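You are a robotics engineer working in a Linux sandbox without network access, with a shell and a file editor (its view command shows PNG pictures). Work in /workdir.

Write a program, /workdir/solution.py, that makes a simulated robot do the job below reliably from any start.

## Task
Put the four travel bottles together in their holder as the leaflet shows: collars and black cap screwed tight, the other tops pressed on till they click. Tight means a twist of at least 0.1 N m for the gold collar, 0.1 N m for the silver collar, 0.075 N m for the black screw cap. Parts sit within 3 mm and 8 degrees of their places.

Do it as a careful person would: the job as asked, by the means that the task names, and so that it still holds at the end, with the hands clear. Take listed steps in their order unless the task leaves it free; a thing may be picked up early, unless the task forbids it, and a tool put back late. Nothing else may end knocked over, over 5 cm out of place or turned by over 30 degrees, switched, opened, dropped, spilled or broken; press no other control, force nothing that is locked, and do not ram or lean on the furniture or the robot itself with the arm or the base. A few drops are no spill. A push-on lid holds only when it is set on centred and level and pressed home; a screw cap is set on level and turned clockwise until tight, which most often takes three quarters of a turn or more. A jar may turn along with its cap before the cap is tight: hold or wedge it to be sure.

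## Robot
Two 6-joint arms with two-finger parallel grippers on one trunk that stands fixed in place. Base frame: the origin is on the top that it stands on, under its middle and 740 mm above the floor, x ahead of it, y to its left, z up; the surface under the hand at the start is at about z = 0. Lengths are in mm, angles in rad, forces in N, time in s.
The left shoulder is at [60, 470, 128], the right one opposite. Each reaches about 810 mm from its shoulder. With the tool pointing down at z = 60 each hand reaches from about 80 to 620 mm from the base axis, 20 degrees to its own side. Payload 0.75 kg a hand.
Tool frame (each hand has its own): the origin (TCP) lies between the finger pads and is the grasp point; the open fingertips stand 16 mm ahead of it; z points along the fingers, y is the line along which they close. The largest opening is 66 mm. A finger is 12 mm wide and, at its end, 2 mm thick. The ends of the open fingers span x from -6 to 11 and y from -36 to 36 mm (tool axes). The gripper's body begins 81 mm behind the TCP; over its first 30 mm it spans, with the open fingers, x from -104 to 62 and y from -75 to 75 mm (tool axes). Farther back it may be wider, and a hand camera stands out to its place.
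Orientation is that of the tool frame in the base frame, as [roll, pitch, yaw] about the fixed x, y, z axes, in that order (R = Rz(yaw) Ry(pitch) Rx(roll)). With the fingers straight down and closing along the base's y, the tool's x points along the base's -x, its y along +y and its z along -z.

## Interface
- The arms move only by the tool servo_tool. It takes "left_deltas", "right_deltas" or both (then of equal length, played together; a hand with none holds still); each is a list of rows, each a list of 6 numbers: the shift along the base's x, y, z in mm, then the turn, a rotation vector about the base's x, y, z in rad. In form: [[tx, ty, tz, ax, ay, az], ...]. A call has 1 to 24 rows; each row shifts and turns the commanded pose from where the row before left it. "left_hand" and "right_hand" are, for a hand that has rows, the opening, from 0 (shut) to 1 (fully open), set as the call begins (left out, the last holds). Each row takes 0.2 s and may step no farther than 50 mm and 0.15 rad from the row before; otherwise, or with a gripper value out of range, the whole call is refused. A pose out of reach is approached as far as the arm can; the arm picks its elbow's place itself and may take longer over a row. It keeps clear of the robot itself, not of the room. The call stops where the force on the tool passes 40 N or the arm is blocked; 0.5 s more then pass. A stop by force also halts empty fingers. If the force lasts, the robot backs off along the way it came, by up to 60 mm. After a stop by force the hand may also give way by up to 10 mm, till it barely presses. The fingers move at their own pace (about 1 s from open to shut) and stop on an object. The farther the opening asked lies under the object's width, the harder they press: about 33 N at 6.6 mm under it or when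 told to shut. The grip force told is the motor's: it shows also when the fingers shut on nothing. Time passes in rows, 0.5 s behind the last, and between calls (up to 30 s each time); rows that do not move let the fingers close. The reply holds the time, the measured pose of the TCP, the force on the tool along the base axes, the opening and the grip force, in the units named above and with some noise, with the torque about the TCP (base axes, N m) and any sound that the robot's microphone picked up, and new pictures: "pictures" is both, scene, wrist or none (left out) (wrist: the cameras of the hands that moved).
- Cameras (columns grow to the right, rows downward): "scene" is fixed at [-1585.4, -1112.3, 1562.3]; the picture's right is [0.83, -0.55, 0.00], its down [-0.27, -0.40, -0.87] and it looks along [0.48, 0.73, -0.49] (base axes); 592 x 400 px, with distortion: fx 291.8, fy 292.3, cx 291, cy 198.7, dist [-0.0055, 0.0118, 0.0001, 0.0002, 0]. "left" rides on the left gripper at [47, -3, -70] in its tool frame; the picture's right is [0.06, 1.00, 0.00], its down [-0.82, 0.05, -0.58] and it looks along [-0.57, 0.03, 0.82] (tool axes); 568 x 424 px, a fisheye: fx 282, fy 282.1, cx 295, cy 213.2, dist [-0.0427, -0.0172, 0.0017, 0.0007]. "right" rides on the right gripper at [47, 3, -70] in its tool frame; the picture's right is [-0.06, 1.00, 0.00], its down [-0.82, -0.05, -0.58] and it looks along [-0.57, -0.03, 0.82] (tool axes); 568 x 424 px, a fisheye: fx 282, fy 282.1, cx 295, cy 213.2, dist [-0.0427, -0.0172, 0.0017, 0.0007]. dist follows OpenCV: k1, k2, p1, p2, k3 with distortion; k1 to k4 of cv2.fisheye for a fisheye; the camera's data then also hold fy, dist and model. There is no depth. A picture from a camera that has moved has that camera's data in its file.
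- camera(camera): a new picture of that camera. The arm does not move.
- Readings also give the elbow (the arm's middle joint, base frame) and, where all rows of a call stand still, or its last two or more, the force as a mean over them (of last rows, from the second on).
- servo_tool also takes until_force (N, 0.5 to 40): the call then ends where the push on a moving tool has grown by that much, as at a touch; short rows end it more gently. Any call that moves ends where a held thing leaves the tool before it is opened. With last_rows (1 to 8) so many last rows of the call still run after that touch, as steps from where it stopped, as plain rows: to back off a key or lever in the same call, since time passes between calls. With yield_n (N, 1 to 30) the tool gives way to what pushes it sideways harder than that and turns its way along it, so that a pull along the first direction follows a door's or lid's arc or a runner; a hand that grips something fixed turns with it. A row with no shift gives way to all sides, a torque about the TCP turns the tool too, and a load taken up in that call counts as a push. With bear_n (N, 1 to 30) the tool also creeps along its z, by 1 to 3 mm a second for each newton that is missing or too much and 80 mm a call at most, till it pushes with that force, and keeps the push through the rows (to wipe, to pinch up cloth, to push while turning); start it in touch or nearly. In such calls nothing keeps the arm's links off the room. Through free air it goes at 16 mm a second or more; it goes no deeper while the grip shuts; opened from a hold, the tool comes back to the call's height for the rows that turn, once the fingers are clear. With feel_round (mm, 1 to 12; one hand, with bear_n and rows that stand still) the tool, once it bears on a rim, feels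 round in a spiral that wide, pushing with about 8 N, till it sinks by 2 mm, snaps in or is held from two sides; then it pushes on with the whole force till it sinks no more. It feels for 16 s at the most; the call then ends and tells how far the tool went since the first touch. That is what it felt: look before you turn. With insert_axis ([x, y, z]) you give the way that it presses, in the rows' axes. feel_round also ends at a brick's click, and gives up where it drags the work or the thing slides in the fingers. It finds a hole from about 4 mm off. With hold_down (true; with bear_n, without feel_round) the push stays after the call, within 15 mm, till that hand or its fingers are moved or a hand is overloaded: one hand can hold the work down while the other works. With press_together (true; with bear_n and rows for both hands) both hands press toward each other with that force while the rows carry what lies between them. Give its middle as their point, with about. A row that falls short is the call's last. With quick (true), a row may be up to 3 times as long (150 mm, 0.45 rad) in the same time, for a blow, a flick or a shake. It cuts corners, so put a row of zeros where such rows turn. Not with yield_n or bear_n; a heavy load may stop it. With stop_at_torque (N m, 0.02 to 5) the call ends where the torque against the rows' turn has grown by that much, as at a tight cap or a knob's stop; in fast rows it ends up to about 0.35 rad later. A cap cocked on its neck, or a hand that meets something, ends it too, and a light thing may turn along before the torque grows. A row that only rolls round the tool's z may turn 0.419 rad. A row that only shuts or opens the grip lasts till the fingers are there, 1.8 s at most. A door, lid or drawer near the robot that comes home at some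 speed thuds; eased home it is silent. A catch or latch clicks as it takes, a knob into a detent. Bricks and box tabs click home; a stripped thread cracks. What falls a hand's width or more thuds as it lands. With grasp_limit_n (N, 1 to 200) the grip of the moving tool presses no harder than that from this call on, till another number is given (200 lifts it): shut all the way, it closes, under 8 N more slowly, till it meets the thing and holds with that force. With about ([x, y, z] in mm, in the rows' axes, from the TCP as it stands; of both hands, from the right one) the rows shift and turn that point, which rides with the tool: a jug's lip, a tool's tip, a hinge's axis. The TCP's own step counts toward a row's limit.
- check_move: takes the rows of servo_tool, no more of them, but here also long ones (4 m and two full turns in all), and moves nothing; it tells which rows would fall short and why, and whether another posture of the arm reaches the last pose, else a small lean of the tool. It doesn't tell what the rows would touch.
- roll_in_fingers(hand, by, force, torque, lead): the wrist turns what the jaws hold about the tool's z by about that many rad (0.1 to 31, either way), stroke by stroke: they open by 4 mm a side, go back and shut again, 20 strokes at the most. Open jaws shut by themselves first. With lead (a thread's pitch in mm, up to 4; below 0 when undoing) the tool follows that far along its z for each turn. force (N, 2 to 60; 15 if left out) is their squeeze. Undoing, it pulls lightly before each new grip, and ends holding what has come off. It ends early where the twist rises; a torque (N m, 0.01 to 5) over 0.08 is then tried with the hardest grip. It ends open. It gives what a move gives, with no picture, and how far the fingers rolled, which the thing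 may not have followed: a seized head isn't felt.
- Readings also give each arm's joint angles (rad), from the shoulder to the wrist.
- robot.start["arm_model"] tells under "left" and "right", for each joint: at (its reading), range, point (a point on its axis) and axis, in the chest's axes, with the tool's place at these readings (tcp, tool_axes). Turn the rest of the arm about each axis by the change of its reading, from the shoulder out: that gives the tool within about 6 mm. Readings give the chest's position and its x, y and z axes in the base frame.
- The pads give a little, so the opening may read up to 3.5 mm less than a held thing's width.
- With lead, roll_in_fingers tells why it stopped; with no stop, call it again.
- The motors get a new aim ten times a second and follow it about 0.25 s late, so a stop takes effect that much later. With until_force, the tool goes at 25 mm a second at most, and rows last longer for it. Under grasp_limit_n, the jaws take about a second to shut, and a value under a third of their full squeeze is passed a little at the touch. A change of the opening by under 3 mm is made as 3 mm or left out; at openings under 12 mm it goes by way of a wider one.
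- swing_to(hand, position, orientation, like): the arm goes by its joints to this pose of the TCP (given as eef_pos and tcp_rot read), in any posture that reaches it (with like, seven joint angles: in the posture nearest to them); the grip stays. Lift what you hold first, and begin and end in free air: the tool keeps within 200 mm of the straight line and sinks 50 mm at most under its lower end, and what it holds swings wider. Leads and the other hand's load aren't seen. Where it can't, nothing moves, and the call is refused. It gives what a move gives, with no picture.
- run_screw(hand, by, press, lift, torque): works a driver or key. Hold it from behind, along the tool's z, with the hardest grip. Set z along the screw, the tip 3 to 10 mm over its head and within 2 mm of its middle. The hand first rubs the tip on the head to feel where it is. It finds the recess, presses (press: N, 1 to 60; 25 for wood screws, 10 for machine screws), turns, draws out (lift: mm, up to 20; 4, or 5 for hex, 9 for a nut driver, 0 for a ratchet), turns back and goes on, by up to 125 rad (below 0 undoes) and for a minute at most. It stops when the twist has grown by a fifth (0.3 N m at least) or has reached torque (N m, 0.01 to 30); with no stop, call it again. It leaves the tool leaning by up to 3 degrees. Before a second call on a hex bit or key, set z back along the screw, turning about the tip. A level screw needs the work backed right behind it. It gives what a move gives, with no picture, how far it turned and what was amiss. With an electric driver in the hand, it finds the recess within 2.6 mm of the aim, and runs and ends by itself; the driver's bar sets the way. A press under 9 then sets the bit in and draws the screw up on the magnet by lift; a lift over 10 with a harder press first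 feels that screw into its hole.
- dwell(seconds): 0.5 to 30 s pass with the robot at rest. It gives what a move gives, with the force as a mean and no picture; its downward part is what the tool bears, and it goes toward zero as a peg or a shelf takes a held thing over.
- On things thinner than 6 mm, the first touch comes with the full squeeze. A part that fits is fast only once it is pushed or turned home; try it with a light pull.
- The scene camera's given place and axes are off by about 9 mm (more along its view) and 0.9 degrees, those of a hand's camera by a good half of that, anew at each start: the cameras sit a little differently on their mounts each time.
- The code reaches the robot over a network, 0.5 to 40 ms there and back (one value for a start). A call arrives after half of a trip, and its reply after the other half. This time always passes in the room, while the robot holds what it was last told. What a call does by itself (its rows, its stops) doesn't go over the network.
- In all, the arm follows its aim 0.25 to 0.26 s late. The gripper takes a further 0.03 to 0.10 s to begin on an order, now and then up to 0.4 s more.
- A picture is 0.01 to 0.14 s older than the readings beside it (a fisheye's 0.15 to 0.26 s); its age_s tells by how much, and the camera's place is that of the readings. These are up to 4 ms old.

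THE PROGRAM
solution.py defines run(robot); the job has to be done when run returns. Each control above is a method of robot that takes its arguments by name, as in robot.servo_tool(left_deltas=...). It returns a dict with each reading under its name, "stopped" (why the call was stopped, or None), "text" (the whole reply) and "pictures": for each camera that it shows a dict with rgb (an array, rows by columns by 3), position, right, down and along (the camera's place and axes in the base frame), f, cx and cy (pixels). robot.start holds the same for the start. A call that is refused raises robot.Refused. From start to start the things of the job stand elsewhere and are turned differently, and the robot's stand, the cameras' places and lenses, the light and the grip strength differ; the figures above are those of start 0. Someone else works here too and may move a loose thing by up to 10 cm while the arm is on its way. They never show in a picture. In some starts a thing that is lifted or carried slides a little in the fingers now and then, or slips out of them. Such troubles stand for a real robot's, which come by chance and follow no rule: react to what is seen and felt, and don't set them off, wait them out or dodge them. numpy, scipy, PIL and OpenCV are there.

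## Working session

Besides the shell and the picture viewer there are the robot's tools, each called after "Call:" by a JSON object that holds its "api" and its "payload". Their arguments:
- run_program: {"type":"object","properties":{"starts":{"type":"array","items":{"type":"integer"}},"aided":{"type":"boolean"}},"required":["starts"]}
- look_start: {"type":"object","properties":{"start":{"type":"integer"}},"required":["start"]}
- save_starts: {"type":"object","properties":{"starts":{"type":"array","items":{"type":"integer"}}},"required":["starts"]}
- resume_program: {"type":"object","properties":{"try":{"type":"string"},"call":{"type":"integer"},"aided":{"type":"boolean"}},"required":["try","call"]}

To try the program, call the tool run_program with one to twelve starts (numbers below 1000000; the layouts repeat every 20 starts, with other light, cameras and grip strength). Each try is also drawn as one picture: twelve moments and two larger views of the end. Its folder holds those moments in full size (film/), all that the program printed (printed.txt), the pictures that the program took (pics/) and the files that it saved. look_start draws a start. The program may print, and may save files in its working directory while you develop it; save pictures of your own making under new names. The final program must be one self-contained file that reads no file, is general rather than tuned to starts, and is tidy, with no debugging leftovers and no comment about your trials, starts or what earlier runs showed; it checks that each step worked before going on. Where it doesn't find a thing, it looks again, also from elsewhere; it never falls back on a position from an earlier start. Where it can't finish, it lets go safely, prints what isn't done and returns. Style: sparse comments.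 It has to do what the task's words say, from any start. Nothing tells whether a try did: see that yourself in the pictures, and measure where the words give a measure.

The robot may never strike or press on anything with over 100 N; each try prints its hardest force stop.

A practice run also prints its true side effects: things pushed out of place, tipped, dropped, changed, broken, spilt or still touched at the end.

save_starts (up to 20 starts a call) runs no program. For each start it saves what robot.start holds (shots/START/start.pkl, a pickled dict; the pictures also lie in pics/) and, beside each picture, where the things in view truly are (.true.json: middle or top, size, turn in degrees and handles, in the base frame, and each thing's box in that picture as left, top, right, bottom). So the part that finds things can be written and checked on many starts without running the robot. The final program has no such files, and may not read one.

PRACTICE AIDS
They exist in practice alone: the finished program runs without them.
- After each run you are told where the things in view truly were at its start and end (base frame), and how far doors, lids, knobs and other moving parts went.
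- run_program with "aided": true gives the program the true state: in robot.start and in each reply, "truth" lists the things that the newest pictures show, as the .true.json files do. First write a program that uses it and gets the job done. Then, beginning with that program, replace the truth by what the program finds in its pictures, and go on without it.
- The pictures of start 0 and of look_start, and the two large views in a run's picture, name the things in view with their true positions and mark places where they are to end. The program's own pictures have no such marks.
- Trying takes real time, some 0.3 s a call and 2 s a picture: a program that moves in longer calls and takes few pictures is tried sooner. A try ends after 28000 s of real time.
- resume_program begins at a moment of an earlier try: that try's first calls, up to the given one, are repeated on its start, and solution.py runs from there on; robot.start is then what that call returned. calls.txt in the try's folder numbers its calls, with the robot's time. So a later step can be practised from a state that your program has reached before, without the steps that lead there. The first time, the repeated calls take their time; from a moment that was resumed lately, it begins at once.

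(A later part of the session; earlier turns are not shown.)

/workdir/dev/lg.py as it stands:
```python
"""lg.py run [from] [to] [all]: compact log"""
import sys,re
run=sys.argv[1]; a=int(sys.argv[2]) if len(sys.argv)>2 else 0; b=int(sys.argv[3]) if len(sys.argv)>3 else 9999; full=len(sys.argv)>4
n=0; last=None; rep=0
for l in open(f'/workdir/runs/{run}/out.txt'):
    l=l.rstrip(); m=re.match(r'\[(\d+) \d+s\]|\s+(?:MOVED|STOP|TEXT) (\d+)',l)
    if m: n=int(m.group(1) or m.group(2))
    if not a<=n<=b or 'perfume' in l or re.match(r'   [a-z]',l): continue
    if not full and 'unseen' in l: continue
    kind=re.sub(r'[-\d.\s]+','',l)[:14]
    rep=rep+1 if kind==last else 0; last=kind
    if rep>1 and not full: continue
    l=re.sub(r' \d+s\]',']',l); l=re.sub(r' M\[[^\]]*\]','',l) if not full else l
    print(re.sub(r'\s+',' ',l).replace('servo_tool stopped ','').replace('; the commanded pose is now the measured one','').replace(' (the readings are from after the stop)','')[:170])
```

```bash
cd /workdir && python dev/lg.py 015_start14 18 | grep -v " take \| left \[" | head -50; echo; python dev/lg.py 015_start17 18 | grep -v "left \[" | head -90
```

```text
[18] cal True True
[121] peck 8 (0, 0) z 8.3 F[0 8 9] op 12.2 27N (289 -60 z82 yaw134 tilt1) (290 -63 z8 yaw179 tilt0)
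[124] peck 8 (0, 0) z 7.3 F[-1 0 7] op 12.2 27N (289 -61 z82 yaw134 tilt1) (290 -63 z8 yaw179 tilt0)
 TEXT 141 heard: snap
[141] press True F[ 2 6 19] op 12.2 27N
[144] left FAST [-0.1 -0. 0.2] (290 -63 z74 yaw120 tilt0) (290 -63 z8 yaw180 tilt0)
[152] in hand off [-1.3 -0.1 2.3] 0deg [289 -117 z66 tilt0] (290 -119 z67 yaw-45 tilt1)
[157] in hand off [-1.2 -0.1 2.2] 0deg [288 -118 z33 tilt0] (289 -120 z34 yaw-45 tilt1)
 TEXT 162 heard: snap
[162] press True F[ 1 4 24] op 16.4 27N
[165] left FAST [-0.3 -0.2 -0.6] (290 -120 z20 yaw-44 tilt0) (290 -120 z8 yaw-90 tilt0)
[221] stroke False 29 med 0.12 max 0.15 [0.14 0.12 0.11 0.08 0.11] F[-1 1 7] op 26.2 27N
[253] stroke True 51 med 0.12 max 0.16 [0.07 0.13 0.1 0.38 0.4 ] F[ 5 -10 3] op 25.6 26N
[256] left FAST [-0.3 -0.6 -0.9] (290 59 z73 yaw42 tilt0) (290 59 z8 yaw-90 tilt0)
[309] stroke False 29 med 0.11 max 0.15 [0.09 0.13 0.1 0.1 0.08] F[ 3 -5 7] op 22.9 27N
[344] stroke True 54 med 0.11 max 0.19 [0.17 0.11 0.19 0.25 0.3 ] F[ 8 -13 4] op 22.5 27N
[347] left FAST [-0.3 0.1 -1.1] (290 -5 z67 yaw-21 tilt0) (290 -5 z8 yaw89 tilt0)
[347] end? [0.25 0.97]
[348] end: [0.25 0.97]
[367] peck 10 (0, 0) z 8.4 F[-1 1 7] op 20.6 27N (290 -62 z80 yaw162 tilt1) (290 -63 z8 yaw180 tilt0)
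[409] stroke False 30 med 0.14 max 0.18 [0.15 0.16 0.15 0.17 0.19] F[1 2 6] op 21.0 28N
[443] stroke True 54 med 0.15 max 0.24 [0.17 0.22 0.24 0.26 0.25] F[-4 -5 0] op 20.6 26N
[446] left FAST [ 0.2 0.2 -0.5] (290 -63 z72 yaw-18 tilt0) (290 -63 z8 yaw179 tilt0)
[453] in hand off [-1. -0. -2.5] 1deg [287 60 z121 tilt0] (289 59 z120 yaw-78 tilt1)
[454] in hand off [-1. -0.1 -2.6] 0deg [288 61 z108 tilt0] (290 60 z107 yaw-79 tilt1)
[455] peck 7.5 (0, 0) z 6.4 F[ 6 16 8] op 13.0 26N (290 61 z104 yaw-79 tilt1) (290 60 z8 yaw-90 tilt0)
[456] in hand off [-0.9 -0.1 -2.7] 0deg [287 61 z110 tilt0] (289 60 z111 yaw-79 tilt0)
[458] peck 7.5 (0, 0) z 6.9 F[ 8 19 6] op 13.0 27N (288 61 z105 yaw-79 tilt1) (289 60 z8 yaw-90 tilt1)
[459] in hand off [-0.9 -0.1 -2.7] 0deg [285 62 z110 tilt1] (286 61 z110 yaw-79 tilt1)
[461] peck 7.5 (1, 0) z 7.0 F[ 7 19 6] op 13.0 27N (286 62 z105 yaw-79 tilt1) (289 60 z8 yaw-90 tilt3)
[462] in hand off [-0.9 -0.1 -2.7] 0deg [284 63 z110 tilt0] (286 62 z110 yaw-79 tilt0)
[469] peck 7.5 (-1, 0) z 7.6 F[ 6 17 4] op 13.0 28N (288 62 z105 yaw-79 tilt1) (289 61 z8 yaw-90 tilt2)
[470] in hand off [-0.8 -0.1 -2.7] 0deg [285 62 z111 tilt0] (286 61 z111 yaw-78 tilt0)
[473] peck 7.5 (0, 1) z 7.3 F[4 9 2] op 13.0 27N (287 60 z105 yaw-78 tilt1) (289 60 z8 yaw-90 tilt2)
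[474] in hand off [-0.8 -0.1 -2.8] 1deg [285 63 z111 tilt1] (287 62 z112 yaw-78 tilt0)
[475] peck 7.5 (0, -1) z 6.5 F[ 6 14 10] op 13.0 27N (290 62 z104 yaw-78 tilt1) (290 61 z8 yaw-90 tilt1)
[476] in hand off [-0.8 -0.1 -2.8] 1deg [283 62 z111 tilt0] (285 61 z111 yaw-78 tilt0)
[478] peck 7.5 (2, 0) z 6.7 F[ 7 20 7] op 13.0 28N (284 62 z105 yaw-78 tilt0) (288 61 z8 yaw-90 tilt4)
[479] in hand off [-0.8 -0.1 -2.8] 1deg [284 62 z111 tilt1] (286 61 z112 yaw-77 tilt1)
[481] peck 7.5 (-2, 0) z 5.5 F[ 5 14 11] op 13.0 27N (290 62 z104 yaw-78 tilt1) (290 61 z8 yaw-90 tilt1)
[482] in hand off [-0.8 -0.1 -2.9] 1deg [284 60 z108 tilt1] (286 59 z107 yaw-78 tilt1)
[488] peck 7.5 (0, 2) z 6.5 F[ 7 21 4] op 13.0 27N (286 58 z105 yaw-77 tilt1) (289 59 z8 yaw-90 tilt3)
[489] in hand off [-0.7 -0.1 -2.9] 1deg [285 62 z112 tilt1] (286 62 z113 yaw-78 tilt1)
[494] peck 7.5 (0, -2) z 6.7 F[ 7 21 5] op 13.0 27N (287 64 z105 yaw-77 tilt0) (289 61 z8 yaw-90 tilt3)
[495] in hand off [-0.7 -0.1 -2.9] 1deg [282 62 z108 tilt0] (283 61 z107 yaw-77 tilt0)
[498] peck 7.5 (3, 0) z 6.9 F[ 7 20 6] op 13.0 27N (283 62 z105 yaw-77 tilt1) (288 61 z8 yaw-90 tilt5)
[499] in hand off [-0.7 -0.1 -2.9] 1deg [285 62 z111 tilt1] (287 61 z111 yaw-77 tilt1)
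[501] peck 7.5 (-3, 0) z 6.0 F[ 8 20 5] op 13.0 27N (290 61 z105 yaw-78 tilt0) (290 60 z8 yaw-90 tilt1)
[502] TROUBLE Trouble('will not go in') F[ -6 -19 -5] op 13.0 27N
[504] in hand off [-0.7 -0.1 -2.9] 1deg [284 60 z124 tilt0] (287 58 z123 yaw57 tilt1)

[18] cal True False
[np.float64(0.91), np.float64(0.88), np.float64(0.84), np.float64(0.84)]
[18] spray bottle take left 0 [374 243 z-0 tilt0] (379 246 z0 yaw-92 tilt0)
[31] dropper bottle take left 0 [188 216 z-0 tilt0] (195 217 z0 yaw75 tilt0)
[44] roller bottle take left 0 [319 191 z-0 tilt0] (326 194 z0 yaw-64 tilt0)
[56] dabber bottle take left 0 [212 299 z-0 tilt0] (218 301 z0 yaw-123 tilt0)
[68] spray pump take right -30 [290 -155 z8 tilt0] (300 -152 z8 yaw-90 tilt0)
[87] peck 7.5 (0, 0) z 5.1 F[0 2 4] op 10.5 34N (241 161 z24 yaw135 tilt0) (241 160 z8 yaw-90 tilt0)
[95] peck 7.5 (0, 0) z 4.6 F[-1 0 2] op 10.5 33N (241 160 z23 yaw135 tilt0) (241 160 z8 yaw-90 tilt0)
[107] pipette take right -15 [289 -200 z12 tilt0] (300 -197 z12 yaw-90 tilt0)
[130] roller ball take right 90 [196 -83 z7 tilt90] (205 -81 z0 yaw-2 tilt90)
[149] set down [178 -265 z7 tilt90] (188 -265 z-2 yaw-179 tilt90)
[149] roller ball take right 52 [178 -265 z7 tilt90] (188 -265 z-2 yaw-179 tilt90)
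[157] peck 8 (0, 0) z 8.3 F[ 7 10 9] op 11.9 33N (242 40 z82 yaw-45 tilt1) (240 38 z8 yaw-89 tilt1)
[163] roller ball take right 0 [233 35 z72 tilt0] (240 37 z75 yaw-51 tilt0)
 TEXT 171 heard: snap
[171] press True F[ -3 -10 19] op 11.9 33N
[174] left FAST [-0.1 0. 0.4] (240 37 z74 yaw-56 tilt0) (240 37 z8 yaw-90 tilt0)
[174] glass stopper take right 0 [290 -289 z28 tilt0] (300 -287 z28 yaw-90 tilt0)
 TEXT 191 heard: snap
[191] press True F[ 2 4 18] op 16.2 33N
[195] left FAST [-0.4 0.2 0. ] (240 -20 z20 yaw-60 tilt0) (240 -20 z8 yaw-180 tilt0)
[195] gold collar take left 15 [324 -70 z-0 tilt0] (332 -67 z0 yaw40 tilt0)
[210] gold collar take left 0 [233 157 z77 tilt1] (240 160 z78 yaw44 tilt0)
[248] stroke False 30 med 0.13 max 0.18 [0.16 0.13 0.16 0.13 0.16] F[-3 4 7] op 25.4 33N
[251] gold collar take left 0 [232 158 z75 tilt2] (239 160 z75 yaw78 tilt0)
[279] stroke True 52 med 0.13 max 0.21 [0.16 0.21 0.13 0.26 0.28] F[ 2 -3 -2] op 26.2 33N
[282] left FAST [-0.5 -0.4 0.6] (240 160 z73 yaw-143 tilt0) (240 160 z8 yaw-90 tilt0)
[282] silver collar take left 0 [151 346 z-0 tilt0] (157 347 z0 yaw-176 tilt0)
[297] silver collar take left 0 [233 93 z71 tilt0] (240 95 z71 yaw168 tilt0)
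[332] stroke False 30 med 0.15 max 0.19 [0.16 0.13 0.12 0.15 0.16] F[-3 4 5] op 23.0 32N
[335] silver collar take left 0 [232 93 z68 tilt1] (240 95 z69 yaw-157 tilt0)
[365] stroke True 54 med 0.14 max 0.21 [0.17 0.21 0.12 0.4 0.36] F[-3 9 -5] op 22.1 33N
[368] left FAST [-1.3 -0.5 3.3] (239 89 z67 yaw-18 tilt6) (239 92 z9 yaw90 tilt6)
[368] end? [ 0. -1.]
[368] end: [ 0. -1.]
[368] black screw cap take left ('ends', 1) [184 16 z11 tilt90] (192 18 z0 yaw92 tilt90)
[383] set down [374 110 z11 tilt90] (381 114 z-3 yaw91 tilt90)
[383] black screw cap take left -60 [374 110 z11 tilt90] (381 114 z-3 yaw91 tilt90)
[392] in hand off [-0.6 0.1 -0.2] 0deg [235 35 z114 tilt0] (243 38 z113 yaw0 tilt179)
[393] in hand off [-0.6 0. -0.2] 1deg [234 34 z101 tilt1] (242 37 z100 yaw0 tilt180)
[396] peck 25 (0, 0) z 27.0 F[ 5 -4 9] op 20.2 33N (239 36 z97 yaw-1 tilt179) (239 36 z8 yaw-90 tilt1)
[397] in hand off [-0.6 0. -0.2] 1deg [232 34 z100 tilt0] (240 37 z99 yaw-1 tilt180)
[399] peck 25 (0, 0) z 26.6 F[ 0 0 10] op 20.2 33N (240 36 z97 yaw-4 tilt179) (240 36 z8 yaw-90 tilt1)
[400] in hand off [-0.6 0. -0.2] 1deg [232 35 z100 tilt0] (240 38 z99 yaw-4 tilt179)
[404] peck 25 (1, 0) z 26.6 F[0 0 9] op 20.2 33N (240 36 z97 yaw-2 tilt178) (240 36 z8 yaw-90 tilt0)
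[405] in hand off [-0.6 0. -0.2] 1deg [231 33 z99 tilt0] (239 36 z98 yaw-2 tilt179)
[408] peck 25 (-1, 0) z 26.5 F[ 8 -6 10] op 20.2 33N (239 35 z97 yaw0 tilt179) (240 36 z8 yaw-90 tilt1)
[409] in hand off [-0.6 0. -0.2] 1deg [231 35 z99 tilt0] (239 38 z98 yaw0 tilt179)
[411] peck 25 (0, 1) z 27.3 F[ 2 -2 9] op 20.2 33N (238 37 z97 yaw-1 tilt179) (239 36 z8 yaw-90 tilt0)
[412] in hand off [-0.6 0. -0.2] 1deg [232 33 z103 tilt0] (240 37 z101 yaw-2 tilt179)
[415] peck 25 (0, -1) z 26.7 F[0 0 9] op 20.2 33N (239 35 z97 yaw-3 tilt178) (239 36 z8 yaw-90 tilt1)
[416] in hand off [-0.6 0. -0.3] 1deg [233 34 z98 tilt0] (240 37 z97 yaw-3 tilt179)
[418] peck 25 (2, 0) z 26.3 F[ 2 -2 9] op 20.2 33N (241 37 z97 yaw-4 tilt178) (239 36 z8 yaw-90 tilt0)
[419] in hand off [-0.6 0. -0.3] 1deg [228 33 z101 tilt0] (236 37 z99 yaw-4 tilt179)
[421] peck 25 (-2, 0) z 26.4 F[ 1 -1 9] op 20.2 32N (236 36 z97 yaw-2 tilt179) (240 36 z8 yaw-90 tilt0)
[422] in hand off [-0.6 0. -0.3] 1deg [230 34 z103 tilt1] (239 38 z101 yaw-2 tilt178)
[423] peck 25 (0, 2) z 27.0 F[-7 9 6] op 20.2 33N (239 38 z97 yaw-3 tilt178) (240 36 z8 yaw-90 tilt0)
[424] in hand off [-0.6 0. -0.3] 1deg [234 31 z101 tilt1] (242 34 z100 yaw-3 tilt178)
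[426] peck 25 (0, -2) z 26.4 F[1 0 9] op 20.2 33N (239 34 z97 yaw-2 tilt178) (240 36 z8 yaw-90 tilt1)
[427] in hand off [-0.6 0. -0.3] 1deg [235 35 z100 tilt1] (243 38 z99 yaw-2 tilt179)
[428] peck 25 (3, 0) z 26.7 F[-8 8 6] op 20.2 33N (243 37 z97 yaw-3 tilt178) (240 36 z8 yaw-90 tilt1)
[429] in hand off [-0.6 -0. -0.3] 1deg [230 32 z102 tilt1] (238 36 z101 yaw-3 tilt179)
[432] peck 25 (-3, 0) z 26.4 F[ 4 -3 8] op 20.2 33N (236 35 z97 yaw-3 tilt178) (239 36 z8 yaw-90 tilt1)
[433] TROUBLE Trouble('will not go in') F[ 0 -1 -5] op 20.2 34N
[434] in hand off [-0.6 -0. -0.3] 1deg [231 33 z116 tilt1] (239 37 z114 yaw-3 tilt179)
[435] in hand off [-0.6 -0. -0.3] 1deg [231 33 z104 tilt1] (239 37 z102 yaw-3 tilt178)
[439] peck 25 (0, 0) z 27.0 F[ 0 0 11] op 20.2 32N (239 37 z97 yaw-4 tilt178) (240 36 z8 yaw-90 tilt1)
[440] in hand off [-0.6 -0. -0.3] 1deg [231 34 z98 tilt1] (239 37 z97 yaw-3 tilt178)
[443] peck 25 (0, 0) z 26.8 F[ 4 -4 11] op 20.2 33N (239 37 z97 yaw-2 tilt178) (240 36 z8 yaw-90 tilt1)
[444] in hand off [-0.6 -0. -0.3] 1deg [232 33 z101 tilt1] (240 37 z99 yaw-2 tilt178)
[445] peck 25 (1, 0) z 26.4 F[-4 4 7] op 20.2 33N (240 37 z97 yaw-2 tilt178) (240 36 z8 yaw-90 tilt0)
[446] in hand off [-0.6 -0. -0.3] 1deg [232 34 z100 tilt1] (240 38 z99 yaw-2 tilt178)
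[451] peck 25 (-1, 0) z 26.8 F[1 0 9] op 20.2 33N (238 36 z97 yaw-3 tilt177) (239 36 z8 yaw-90 tilt1)
[452] in hand off [-0.6 -0. -0.4] 1deg [230 35 z99 tilt2] (239 39 z98 yaw-3 tilt178)
[453] peck 25 (0, 1) z 26.2 F[0 0 8] op 20.2 32N (239 37 z97 yaw-3 tilt177) (239 36 z8 yaw-90 tilt1)
[454] in hand off [-0.6 -0. -0.4] 1deg [231 33 z101 tilt2] (239 36 z99 yaw-3 tilt178)
[455] peck 25 (0, -1) z 26.5 F[ 7 -5 8] op 20.2 33N (239 36 z97 yaw-2 tilt178) (239 36 z8 yaw-90 tilt1)
[456] in hand off [-0.6 -0. -0.4] 1deg [232 34 z101 tilt1] (240 38 z99 yaw-2 tilt178)
[458] peck 25 (2, 0) z 26.3 F[ 2 -1 9] op 20.2 33N (240 38 z97 yaw-3 tilt177) (239 36 z8 yaw-90 tilt1)
[459] in hand off [-0.6 -0. -0.4] 1deg [230 34 z100 tilt1] (238 38 z99 yaw-2 tilt178)
[461] peck 25 (-2, 0) z 26.8 F[ 4 -3 8] op 20.2 33N (237 37 z97 yaw-2 tilt177) (239 36 z8 yaw-90 tilt1)
[462] in hand off [-0.6 -0. -0.4] 1deg [231 36 z102 tilt2] (239 39 z100 yaw-3 tilt178)
[463] peck 25 (0, 2) z 26.3 F[2 0 8] op 20.2 33N (239 39 z97 yaw-3 tilt177) (239 37 z8 yaw-90 tilt0)
[464] in hand off [-0.6 -0. -0.4] 1deg [233 32 z102 tilt1] (241 35 z100 yaw-3 tilt178)
[466] peck 25 (0, -2) z 27.0 F[-4 7 9] op 20.2 33N (240 34 z97 yaw-3 tilt177) (239 36 z8 yaw-90 tilt1)
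[467] in hand off [-0.6 -0. -0.4] 1deg [234 34 z101 tilt1] (243 38 z99 yaw-4 tilt178)
[469] peck 25 (3, 0) z 26.8 F[ 3 -2 10] op 20.2 33N (241 38 z97 yaw-4 tilt178) (239 36 z8 yaw-90 tilt1)
[470] in hand off [-0.6 -0. -0.4] 1deg [228 33 z100 tilt1] (236 37 z99 yaw-4 tilt178)
[471] peck 25 (-3, 0) z 27.1 F[ 8 -6 12] op 20.2 32N (236 37 z97 yaw-4 tilt178) (240 36 z8 yaw-90 tilt0)
```

```bash
cd /workdir && wc -l src/*.py && cat src/a_geo.py src/b_shapes.py src/b_things.py
```

```text
  154 src/a_geo.py
  105 src/b_shapes.py
   56 src/b_things.py
  200 src/c_view.py
  200 src/d_scene.py
   86 src/d_search.py
  183 src/d_sight.py
  133 src/e_arm.py
   61 src/f_room.py
  134 src/g_hand.py
   63 src/h_desk.py
  156 src/i_plan.py
  183 src/j_handle.py
   85 src/k_job.py
 1799 total
import math

import cv2
import numpy as np
from scipy.spatial import ConvexHull
from scipy.spatial.transform import Rotation

# ---------------------------------------------------------------- geometry and arm kinematics

HANDS = ('left', 'right')
SIDE = {'left': -1., 'right': 1.}
OTHER = {'left': 'right', 'right': 'left'}
UP = np.array([0., 0., 1.])
DEG = math.pi / 180
UPPER_ARM, FOREARM, WRIST = (60., 300.), 300., 199.7
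JOINT_MIN = np.array([-1.2, -1.1, .36, -2.3, .15, -2.95])
JOINT_MAX = np.array([2.6, 1.17, 2.95, 2.3, 2.13, 2.95])
STROKE = 66.


def rot(w):
    return cv2.Rodrigues(np.asarray(w, float))[0]


def rotvec(R):
    return Rotation.from_matrix(R).as_rotvec()


def norm(v):
    return np.sqrt((np.asarray(v) ** 2).sum(-1))


def unit(v):
    return np.asarray(v, float) / np.maximum(norm(v), 1e-12)[..., None]


def cross(a, b):
    a, b = np.asarray(a), np.asarray(b)
    return a[..., [1, 2, 0]] * b[..., [2, 0, 1]] - a[..., [2, 0, 1]] * b[..., [1, 2, 0]]


def ramp(x, zero, one):
    return np.clip((x - zero) / (one - zero), 0, 1)


def ry(a):
    c, s = math.cos(a), math.sin(a)
    return np.array([[c, 0, s], [0, 1., 0], [-s, 0, c]])


def rz(a):
    c, s = math.cos(a), math.sin(a)
    return np.array([[c, -s, 0], [s, c, 0], [0, 0, 1.]])


def pose(R=np.eye(3), p=(0, 0, 0)):
    T = np.eye(4)
    T[:3, :3], T[:3, 3] = R, p
    return T


def inv(T):
    return pose(T[:3, :3].T, -T[:3, :3].T @ T[:3, 3])


def apply(T, P):
    return np.asarray(P) @ T[:3, :3].T + T[:3, 3]


def shifted(T, d):
    return pose(T[:3, :3], T[:3, 3] + d)


def nudged(T, twist):
    return pose(rot(twist[3:6]) @ T[:3, :3], T[:3, 3] + twist[:3])


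def twist_to(T, goal):
    return np.r_[goal[:3, 3] - T[:3, 3], rotvec(goal[:3, :3] @ T[:3, :3].T)]


def carry_over(lever):
    """Maps a twist about one point to the same twist about the point `lever` away."""
    A = np.eye(6)
    A[:3, 3:] = cross(np.eye(3), lever).T
    return A


def turn_onto(a, b):
    c = cross(a, b)
    return rot(unit(c) * math.atan2(norm(c), a @ b))


def tool_axes(heading, tilt):
    """Fingers down, leaning forward along `heading` by `tilt`; the camera is behind them."""
    return rz(heading) @ ry(math.pi - tilt)


def shoulder(h):
    return np.array([60., -470. * SIDE[h], 128.])


def chain(h, q):
    """Tool pose, and a point and the axis of each joint."""
    s, base = SIDE[h], shoulder(h)
    R1 = rz(s * q[0])
    elbow = base + R1 @ ry(q[1]) @ np.array([UPPER_ARM[0], 0, UPPER_ARM[1]])
    R3 = R1 @ ry(q[1] + q[2])
    wrist = elbow + FOREARM * R3[:, 2]
    R4 = R3 @ rz(s * q[3])
    R = R4 @ ry(q[4]) @ rz(s * q[5])
    points = np.array([base, base, elbow, wrist, wrist, wrist])
    axes = np.array([s * UP, R1[:, 1], R1[:, 1], s * R3[:, 2], R4[:, 1], s * R[:, 2]])
    return pose(R, wrist + WRIST * R[:, 2]), points, axes


def fk(h, q):
    return chain(h, q)[0]


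def jacobian(h, q):
    T, points, axes = chain(h, q)
    return np.r_[cross(axes, T[:3, 3] - points).T, axes.T]


def ik(h, T):
    s, a, b = SIDE[h], math.hypot(*UPPER_ARM), FOREARM
    x, y, z = T[:3, 3] - WRIST * T[:3, 2] - shoulder(h)
    d = math.sqrt(x * x + y * y + z * z)
    if not 60 < d < a + b:
        return None
    azimuth = math.atan2(y, x)
    upper = math.atan2(math.hypot(x, y), z) - math.acos((a * a + d * d - b * b) / (2 * a * d))
    fore = upper + math.pi - math.acos((a * a + b * b - d * d) / (2 * a * b))
    lift = upper - math.atan2(*UPPER_ARM)
    M = (rz(azimuth) @ ry(fore)).T @ T[:3, :3]
    return np.array([s * azimuth, lift, fore - lift, s * math.atan2(M[1, 2], M[0, 2]),
                     math.acos(min(1, max(-1, M[2, 2]))), s * math.atan2(M[2, 1], -M[2, 0])])


def slack(q):
    """Distance to the nearest joint limit; negative where the posture is not allowed."""
    return -1. if q is None else min((q - JOINT_MIN).min(), (JOINT_MAX - q).min())


def gravity_load(h, q):
    T, points, axes = chain(h, q)
    masses = ((.8, .35 * points[1] + .65 * points[2], 2), (.35, .6 * points[2] + .4 * points[3], 3),
              (.4, .2 * points[2] + .8 * points[3], 4), (.7, points[3] + 85 * T[:3, 2] - 8 * T[:3, 0], 6))
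    torque = np.zeros(6)
    for mass, centre, n in masses:
        arm = (centre - points[:n]) / 1000
        torque[:n] += 9.81 * mass * (axes[:n, 1] * arm[:, 0] - axes[:n, 0] * arm[:, 1])
    return torque
# ---------------------------------------------------------------- shapes

# Colours relative to the table's grey: hue and its spread (degrees), saturation range, brightness range.
LOOKS = {
    'blue': (227, 22, .25, 2, .12, 9), 'green': (132, 35, .25, 2, .10, 9), 'orange': (22, 7, .54, 2, .25, 9),
    'magenta': (342, 12, .45, 2, .25, 9), 'red': (4, 10, .48, 2, .25, 9), 'gold': (52, 11, .25, 2, .15, 9),
    'pink': (348, 18, .25, 2, .35, 9), 'wood': (35, 10, .25, .72, .30, 9), 'black': (0, 999, -1, .35, -1, .72),
    'white': (0, 999, -1, .22, .62, 9), 'silver': (0, 999, -1, .30, .12, 9)}
LOOK_NAMES = list(LOOKS)
LOOK_TABLE = np.array(list(LOOKS.values()), np.float32)
OUTLINE, CREASE, FOOT, RIM = range(4)


def edge_points(a, b, n1, n2, kind, look, slop):
    """Rows of: point, tangent, the two face normals, length, kind of edge, look, and how far off it may lie."""
    length = norm(b - a)
    n = max(1, round(length / 1.5))
    rest = np.r_[(b - a) / length, n1, n2, length / n, kind, LOOK_NAMES.index(look), slop]
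    return np.c_[a + np.outer((np.arange(n) + .5) / n, b - a), np.tile(rest, (n, 1))]


class Solid:
    """A convex piece. Without a look it only hides and obstructs."""

    def __init__(self, points, look=None, slop=.1):
        points = np.array(points, float)
        hull = ConvexHull(points)
        self.planes = np.unique(hull.equations.round(4), axis=0)
        self.corners = points[hull.vertices]
        self.centre = (points.min(0) + points.max(0)) / 2
        self.radius = norm(points - self.centre).max()
        self.edges = []
        normals = hull.equations[:, :3]
        for i, k in np.argwhere(hull.neighbors > np.arange(len(normals))[:, None]) if look else ():
            n1, n2 = sorted((normals[i], normals[hull.neighbors[i, k]]), key=lambda n: -n[2])
            if n1 @ n2 < .9999:
                a, b = points[np.delete(hull.simplices[i], k)]
                kind = OUTLINE if look != 'wood' else CREASE if n1[2] > .9 else FOOT
                self.edges.append(edge_points(a, b, n1, n2, kind, look, slop + .3 * (kind == FOOT)))


class Shape:
    def __init__(self, *solids, rims=()):
        self.solids = solids
        self.edges = np.vstack([np.zeros((0, 16))] + [e for s in solids for e in s.edges] + list(rims))
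        self.corners = np.vstack([s.corners for s in solids])
        self.low, self.high = self.corners.min(0), self.corners.max(0)
        self.centre = (self.low + self.high) / 2
        self.radius = norm(self.corners - self.centre).max()

    def distance(self, points):
        return np.min([(points @ s.planes[:, :3].T + s.planes[:, 3]).max(1) for s in self.solids], 0)


def ring(z, half, corner=None, n=24):
    corner = half if corner is None else corner
    angle = (np.arange(n) + .5) * 2 * math.pi / n
    around = np.c_[np.cos(angle), np.sin(angle)]
    return np.c_[np.sign(around) * (half - corner) + around * corner * 1.004, np.full(n, z)]


def turned(look, *rings, n=24, slop=.2):
    return Solid(np.vstack([ring(*r, n=n) for r in rings]), look, slop)


def box(x, y, z, look=None):
    return Solid([(a, b, c) for a in x for b in y for c in z], look)


def opening(points, normal, look, slop=.3):
    points = np.array(points, float)
    return np.vstack([edge_points(a, b, normal, points.mean(0) - (a + b) / 2, RIM, look, slop)
                      for a, b in zip(points, np.roll(points, 1, 0))])


def square(y, half, z):
    return [(-half, y - half, z), (half, y - half, z), (half, y + half, z), (-half, y + half, z)]


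def bottle(look, half, corner, shoulder_z, neck_z, top, neck, height):
    return Shape(turned(look, (0, half - .8, corner - .5), (1, half, corner), (shoulder_z, half, corner),
                        (neck_z, top, corner)),
                 turned(look, (neck_z, neck), (height - 1, neck), (height, neck - .7)))


def finger(side):
    frame = [(-1, 0, 16), (8.8, 0, 16), (-1, 1.5, 16), (8.8, 1.8, 16), (-26, 6.8, -52), (-26, 27, -52), (-21, 24, -36),
             (26, 6.8, -51), (26, 27, -51), (19, 24, -35), (-23, 7.4, -58), (24, 7.4, -58), (-23, 27, -58), (24, 27, -58)]
    return Shape(Solid(np.array(frame) * [1, side, 1]), box((-18.5, 18.5), (7.4 * side, 27.5 * side), (-82, -55)))


# Finger edges that the hand's own camera sees against the background: both ends, and the way out of the finger.
JAW_EDGES = np.array([
    [-1.1, -.06, 15.6, -24.06, 6.34, -47.37, -1, 0, 0], [0, -.07, 15.92, 7.5, -.02, 16.02, 0, -1, 1],
    [8.85, 1.97, 15.6, 17.01, 20.2, -25.61, 1, 1, 0], [-18.08, 7.61, -56.62, -18.69, 7.87, -61.58, -1, 0, 0],
    [6.02, 7.43, -55.71, 14.02, 7.49, -55.7, 0, 0, 1], [10.74, 4.55, -42.96, 15.1, 7.09, -48.26, -1, 0, -1]])


def open_jaws(edges):
    rims = []
    for side in (1, -1):
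        for a, b, outward in edges.reshape(-1, 3, 3) * [1, side, 1]:
            apart = np.array([0, side * STROKE / 2, 0])
            rims.append(edge_points(a + apart, b + apart, np.array([1, -side, -1]), outward, RIM, 'black', 0))
    return Shape(box((-1, 1), (-1, 1), (-91, -89)), rims=rims)
FINGERS = {side: finger(side) for side in (1, -1)}
JAWS = open_jaws(JAW_EDGES)
WRIST_PARTS = Shape(box((-30, 45), (-75, 75), (-112, -80)), box((-104, 62), (-28, 28), (-150, -81)),
                    box((-35, 35), (-35, 35), (-215, -112)), box((30, 66), (-22, 22), (-90, -64)))

POCKETS = {'spray bottle': (90, 19), 'dropper bottle': (25, 16), 'roller bottle': (-33, 13),
           'dabber bottle': (-90, 17)}
HOLES = {'spray pump': 67.5, 'pipette': 22.5, 'glass stopper': -67.5}


def holder_shape(hx=32, hy=125, top=26, pockets=POCKETS.values()):
    return Shape(box((-hx, hx), (-hy, hy), (0, top), 'wood'),
                 *[box((-11, 11), (s * hy, s * (hy + 22)), (0, 3)) for s in (1, -1)],
                 rims=[opening(square(y, half, top - 1.4), UP, 'wood', .7) for y, half in pockets])


def rack_shape(hx=16, hy=99, top=70, beam=20, post=8, foot=4.3, fx=24.9, hole=4.6):
    return Shape(box((-hx, hx), (-hy, hy), (top - beam, top), 'wood'), box((-fx, fx), (-hy, hy), (0, foot), 'wood'),
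                 *[box((-hx, hx), (s * (hy - post), s * hy), (foot, top - beam), 'wood') for s in (1, -1)],
                 *[box((-11, 11), (s * hy, s * (hy + 22)), (0, 3)) for s in (1, -1)],
                 rims=[opening(ring(top, hole) + [0, -22.5, 0], UP, 'wood')])


HOLDER, RACK = holder_shape(), rack_shape()
LEAFLET = Shape(Solid([(x, y, z) for y in (-210, 210) for x, z in ((0, 0), (193, 265), (193, 0))]))

# Plan views for the search: height, look, and rectangles (x, y, half x, half y, weight).
PLANS = {
    'holder': (26, 'wood', [(0, 0, 42, 135, -.5), (0, 0, 32, 125, 1)] + [(0, y, a, a, -1.5) for y, a in POCKETS.values()]),
    'rack': (70, 'wood', [(0, 0, 28, 110, -.6), (0, 0, 16, 99, 1)]),
    'leaflet': (0, 'white', [(-5, 0, 25, 235, -1), (10, 0, 10, 210, 1.5)])}

SHAPES = {
    'spray bottle': bottle('blue', 18, 5.8, 55.8, 60, 15.2, 9.6, 74),
    'dropper bottle': bottle('green', 15, 4.8, 49.7, 54, 12.2, 8.1, 68),
    'roller bottle': bottle('orange', 12, 3.8, 55.7, 60, 9.2, 7.1, 74),
    'dabber bottle': bottle('magenta', 16, 5.2, 35.7, 40, 13.2, 8.1, 54),
    'blue cap': Shape(turned('blue', (0, 16.85), (45.5, 16.85), (46.1, 16.2)), rims=[opening(ring(0, 14), -UP, 'blue')]),
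    'gold collar': Shape(turned('gold', (0, 16.5), (1.8, 16.5)), turned('gold', (1.8, 13.6), (12.8, 13.6), (14.3, 12.5)),
                         rims=[opening(ring(14.3, 6.45), UP, 'gold', .15)]),
    'red bulb': Shape(turned('red', (0, 8.2), (21, 9), (26, 8.7), (30.5, 7.3), (33.3, 4)),
                      rims=[opening(ring(0, 4.3), -UP, 'red')]),
    'black screw cap': Shape(turned('black', (0, 11), (29.2, 11), (30, 10.2)), rims=[opening(ring(0, 7.7), -UP, 'silver')]),
    'silver collar': Shape(turned('silver', (0, 12), (12.8, 12), (14.3, 11.2), slop=.3),
                           rims=[opening(ring(14.3, 4.6), UP, 'silver', .15)]),
    'spray head': Shape(turned('black', (0, 7), (13.3, 7), (13.9, 6.4))),
    'roller ball': Shape(turned('white', (0, 3.2), (1, 3.9), (8, 3.9), slop=.3),
                         turned('white', (8, 6.9), (16, 6.9), (19.7, 5.2), slop=.3),
                         turned('silver', (19.7, 4), (22, 2.8), (23, 1), slop=.5)),
    'spray pump': Shape(turned('white', (0, 1.55), (54, 1.55), n=12), turned(None, (54, 4), (61.5, 4)),
                        turned('white', (61.5, 9), (63, 9)), turned('white', (63, 6.05), (76.4, 6.05)),
                        turned('white', (76.4, 2), (85.3, 2), n=12)),
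    'pipette': Shape(turned('white', (0, 1), (8, 3.4), (57.5, 3.4), n=12), turned('white', (57.5, 7.5), (59, 7.5)),
                     turned('white', (59, 4.1), (72.7, 4.1), (73.4, 3.4))),
    'glass stopper': Shape(turned('pink', (0, 1.5), (34, 1.5), n=12), turned(None, (34, 4), (42, 4)),
                           turned('pink', (42, 7), (46.6, 8.7), (59, 8.6), (72.2, 2.1)))}
```

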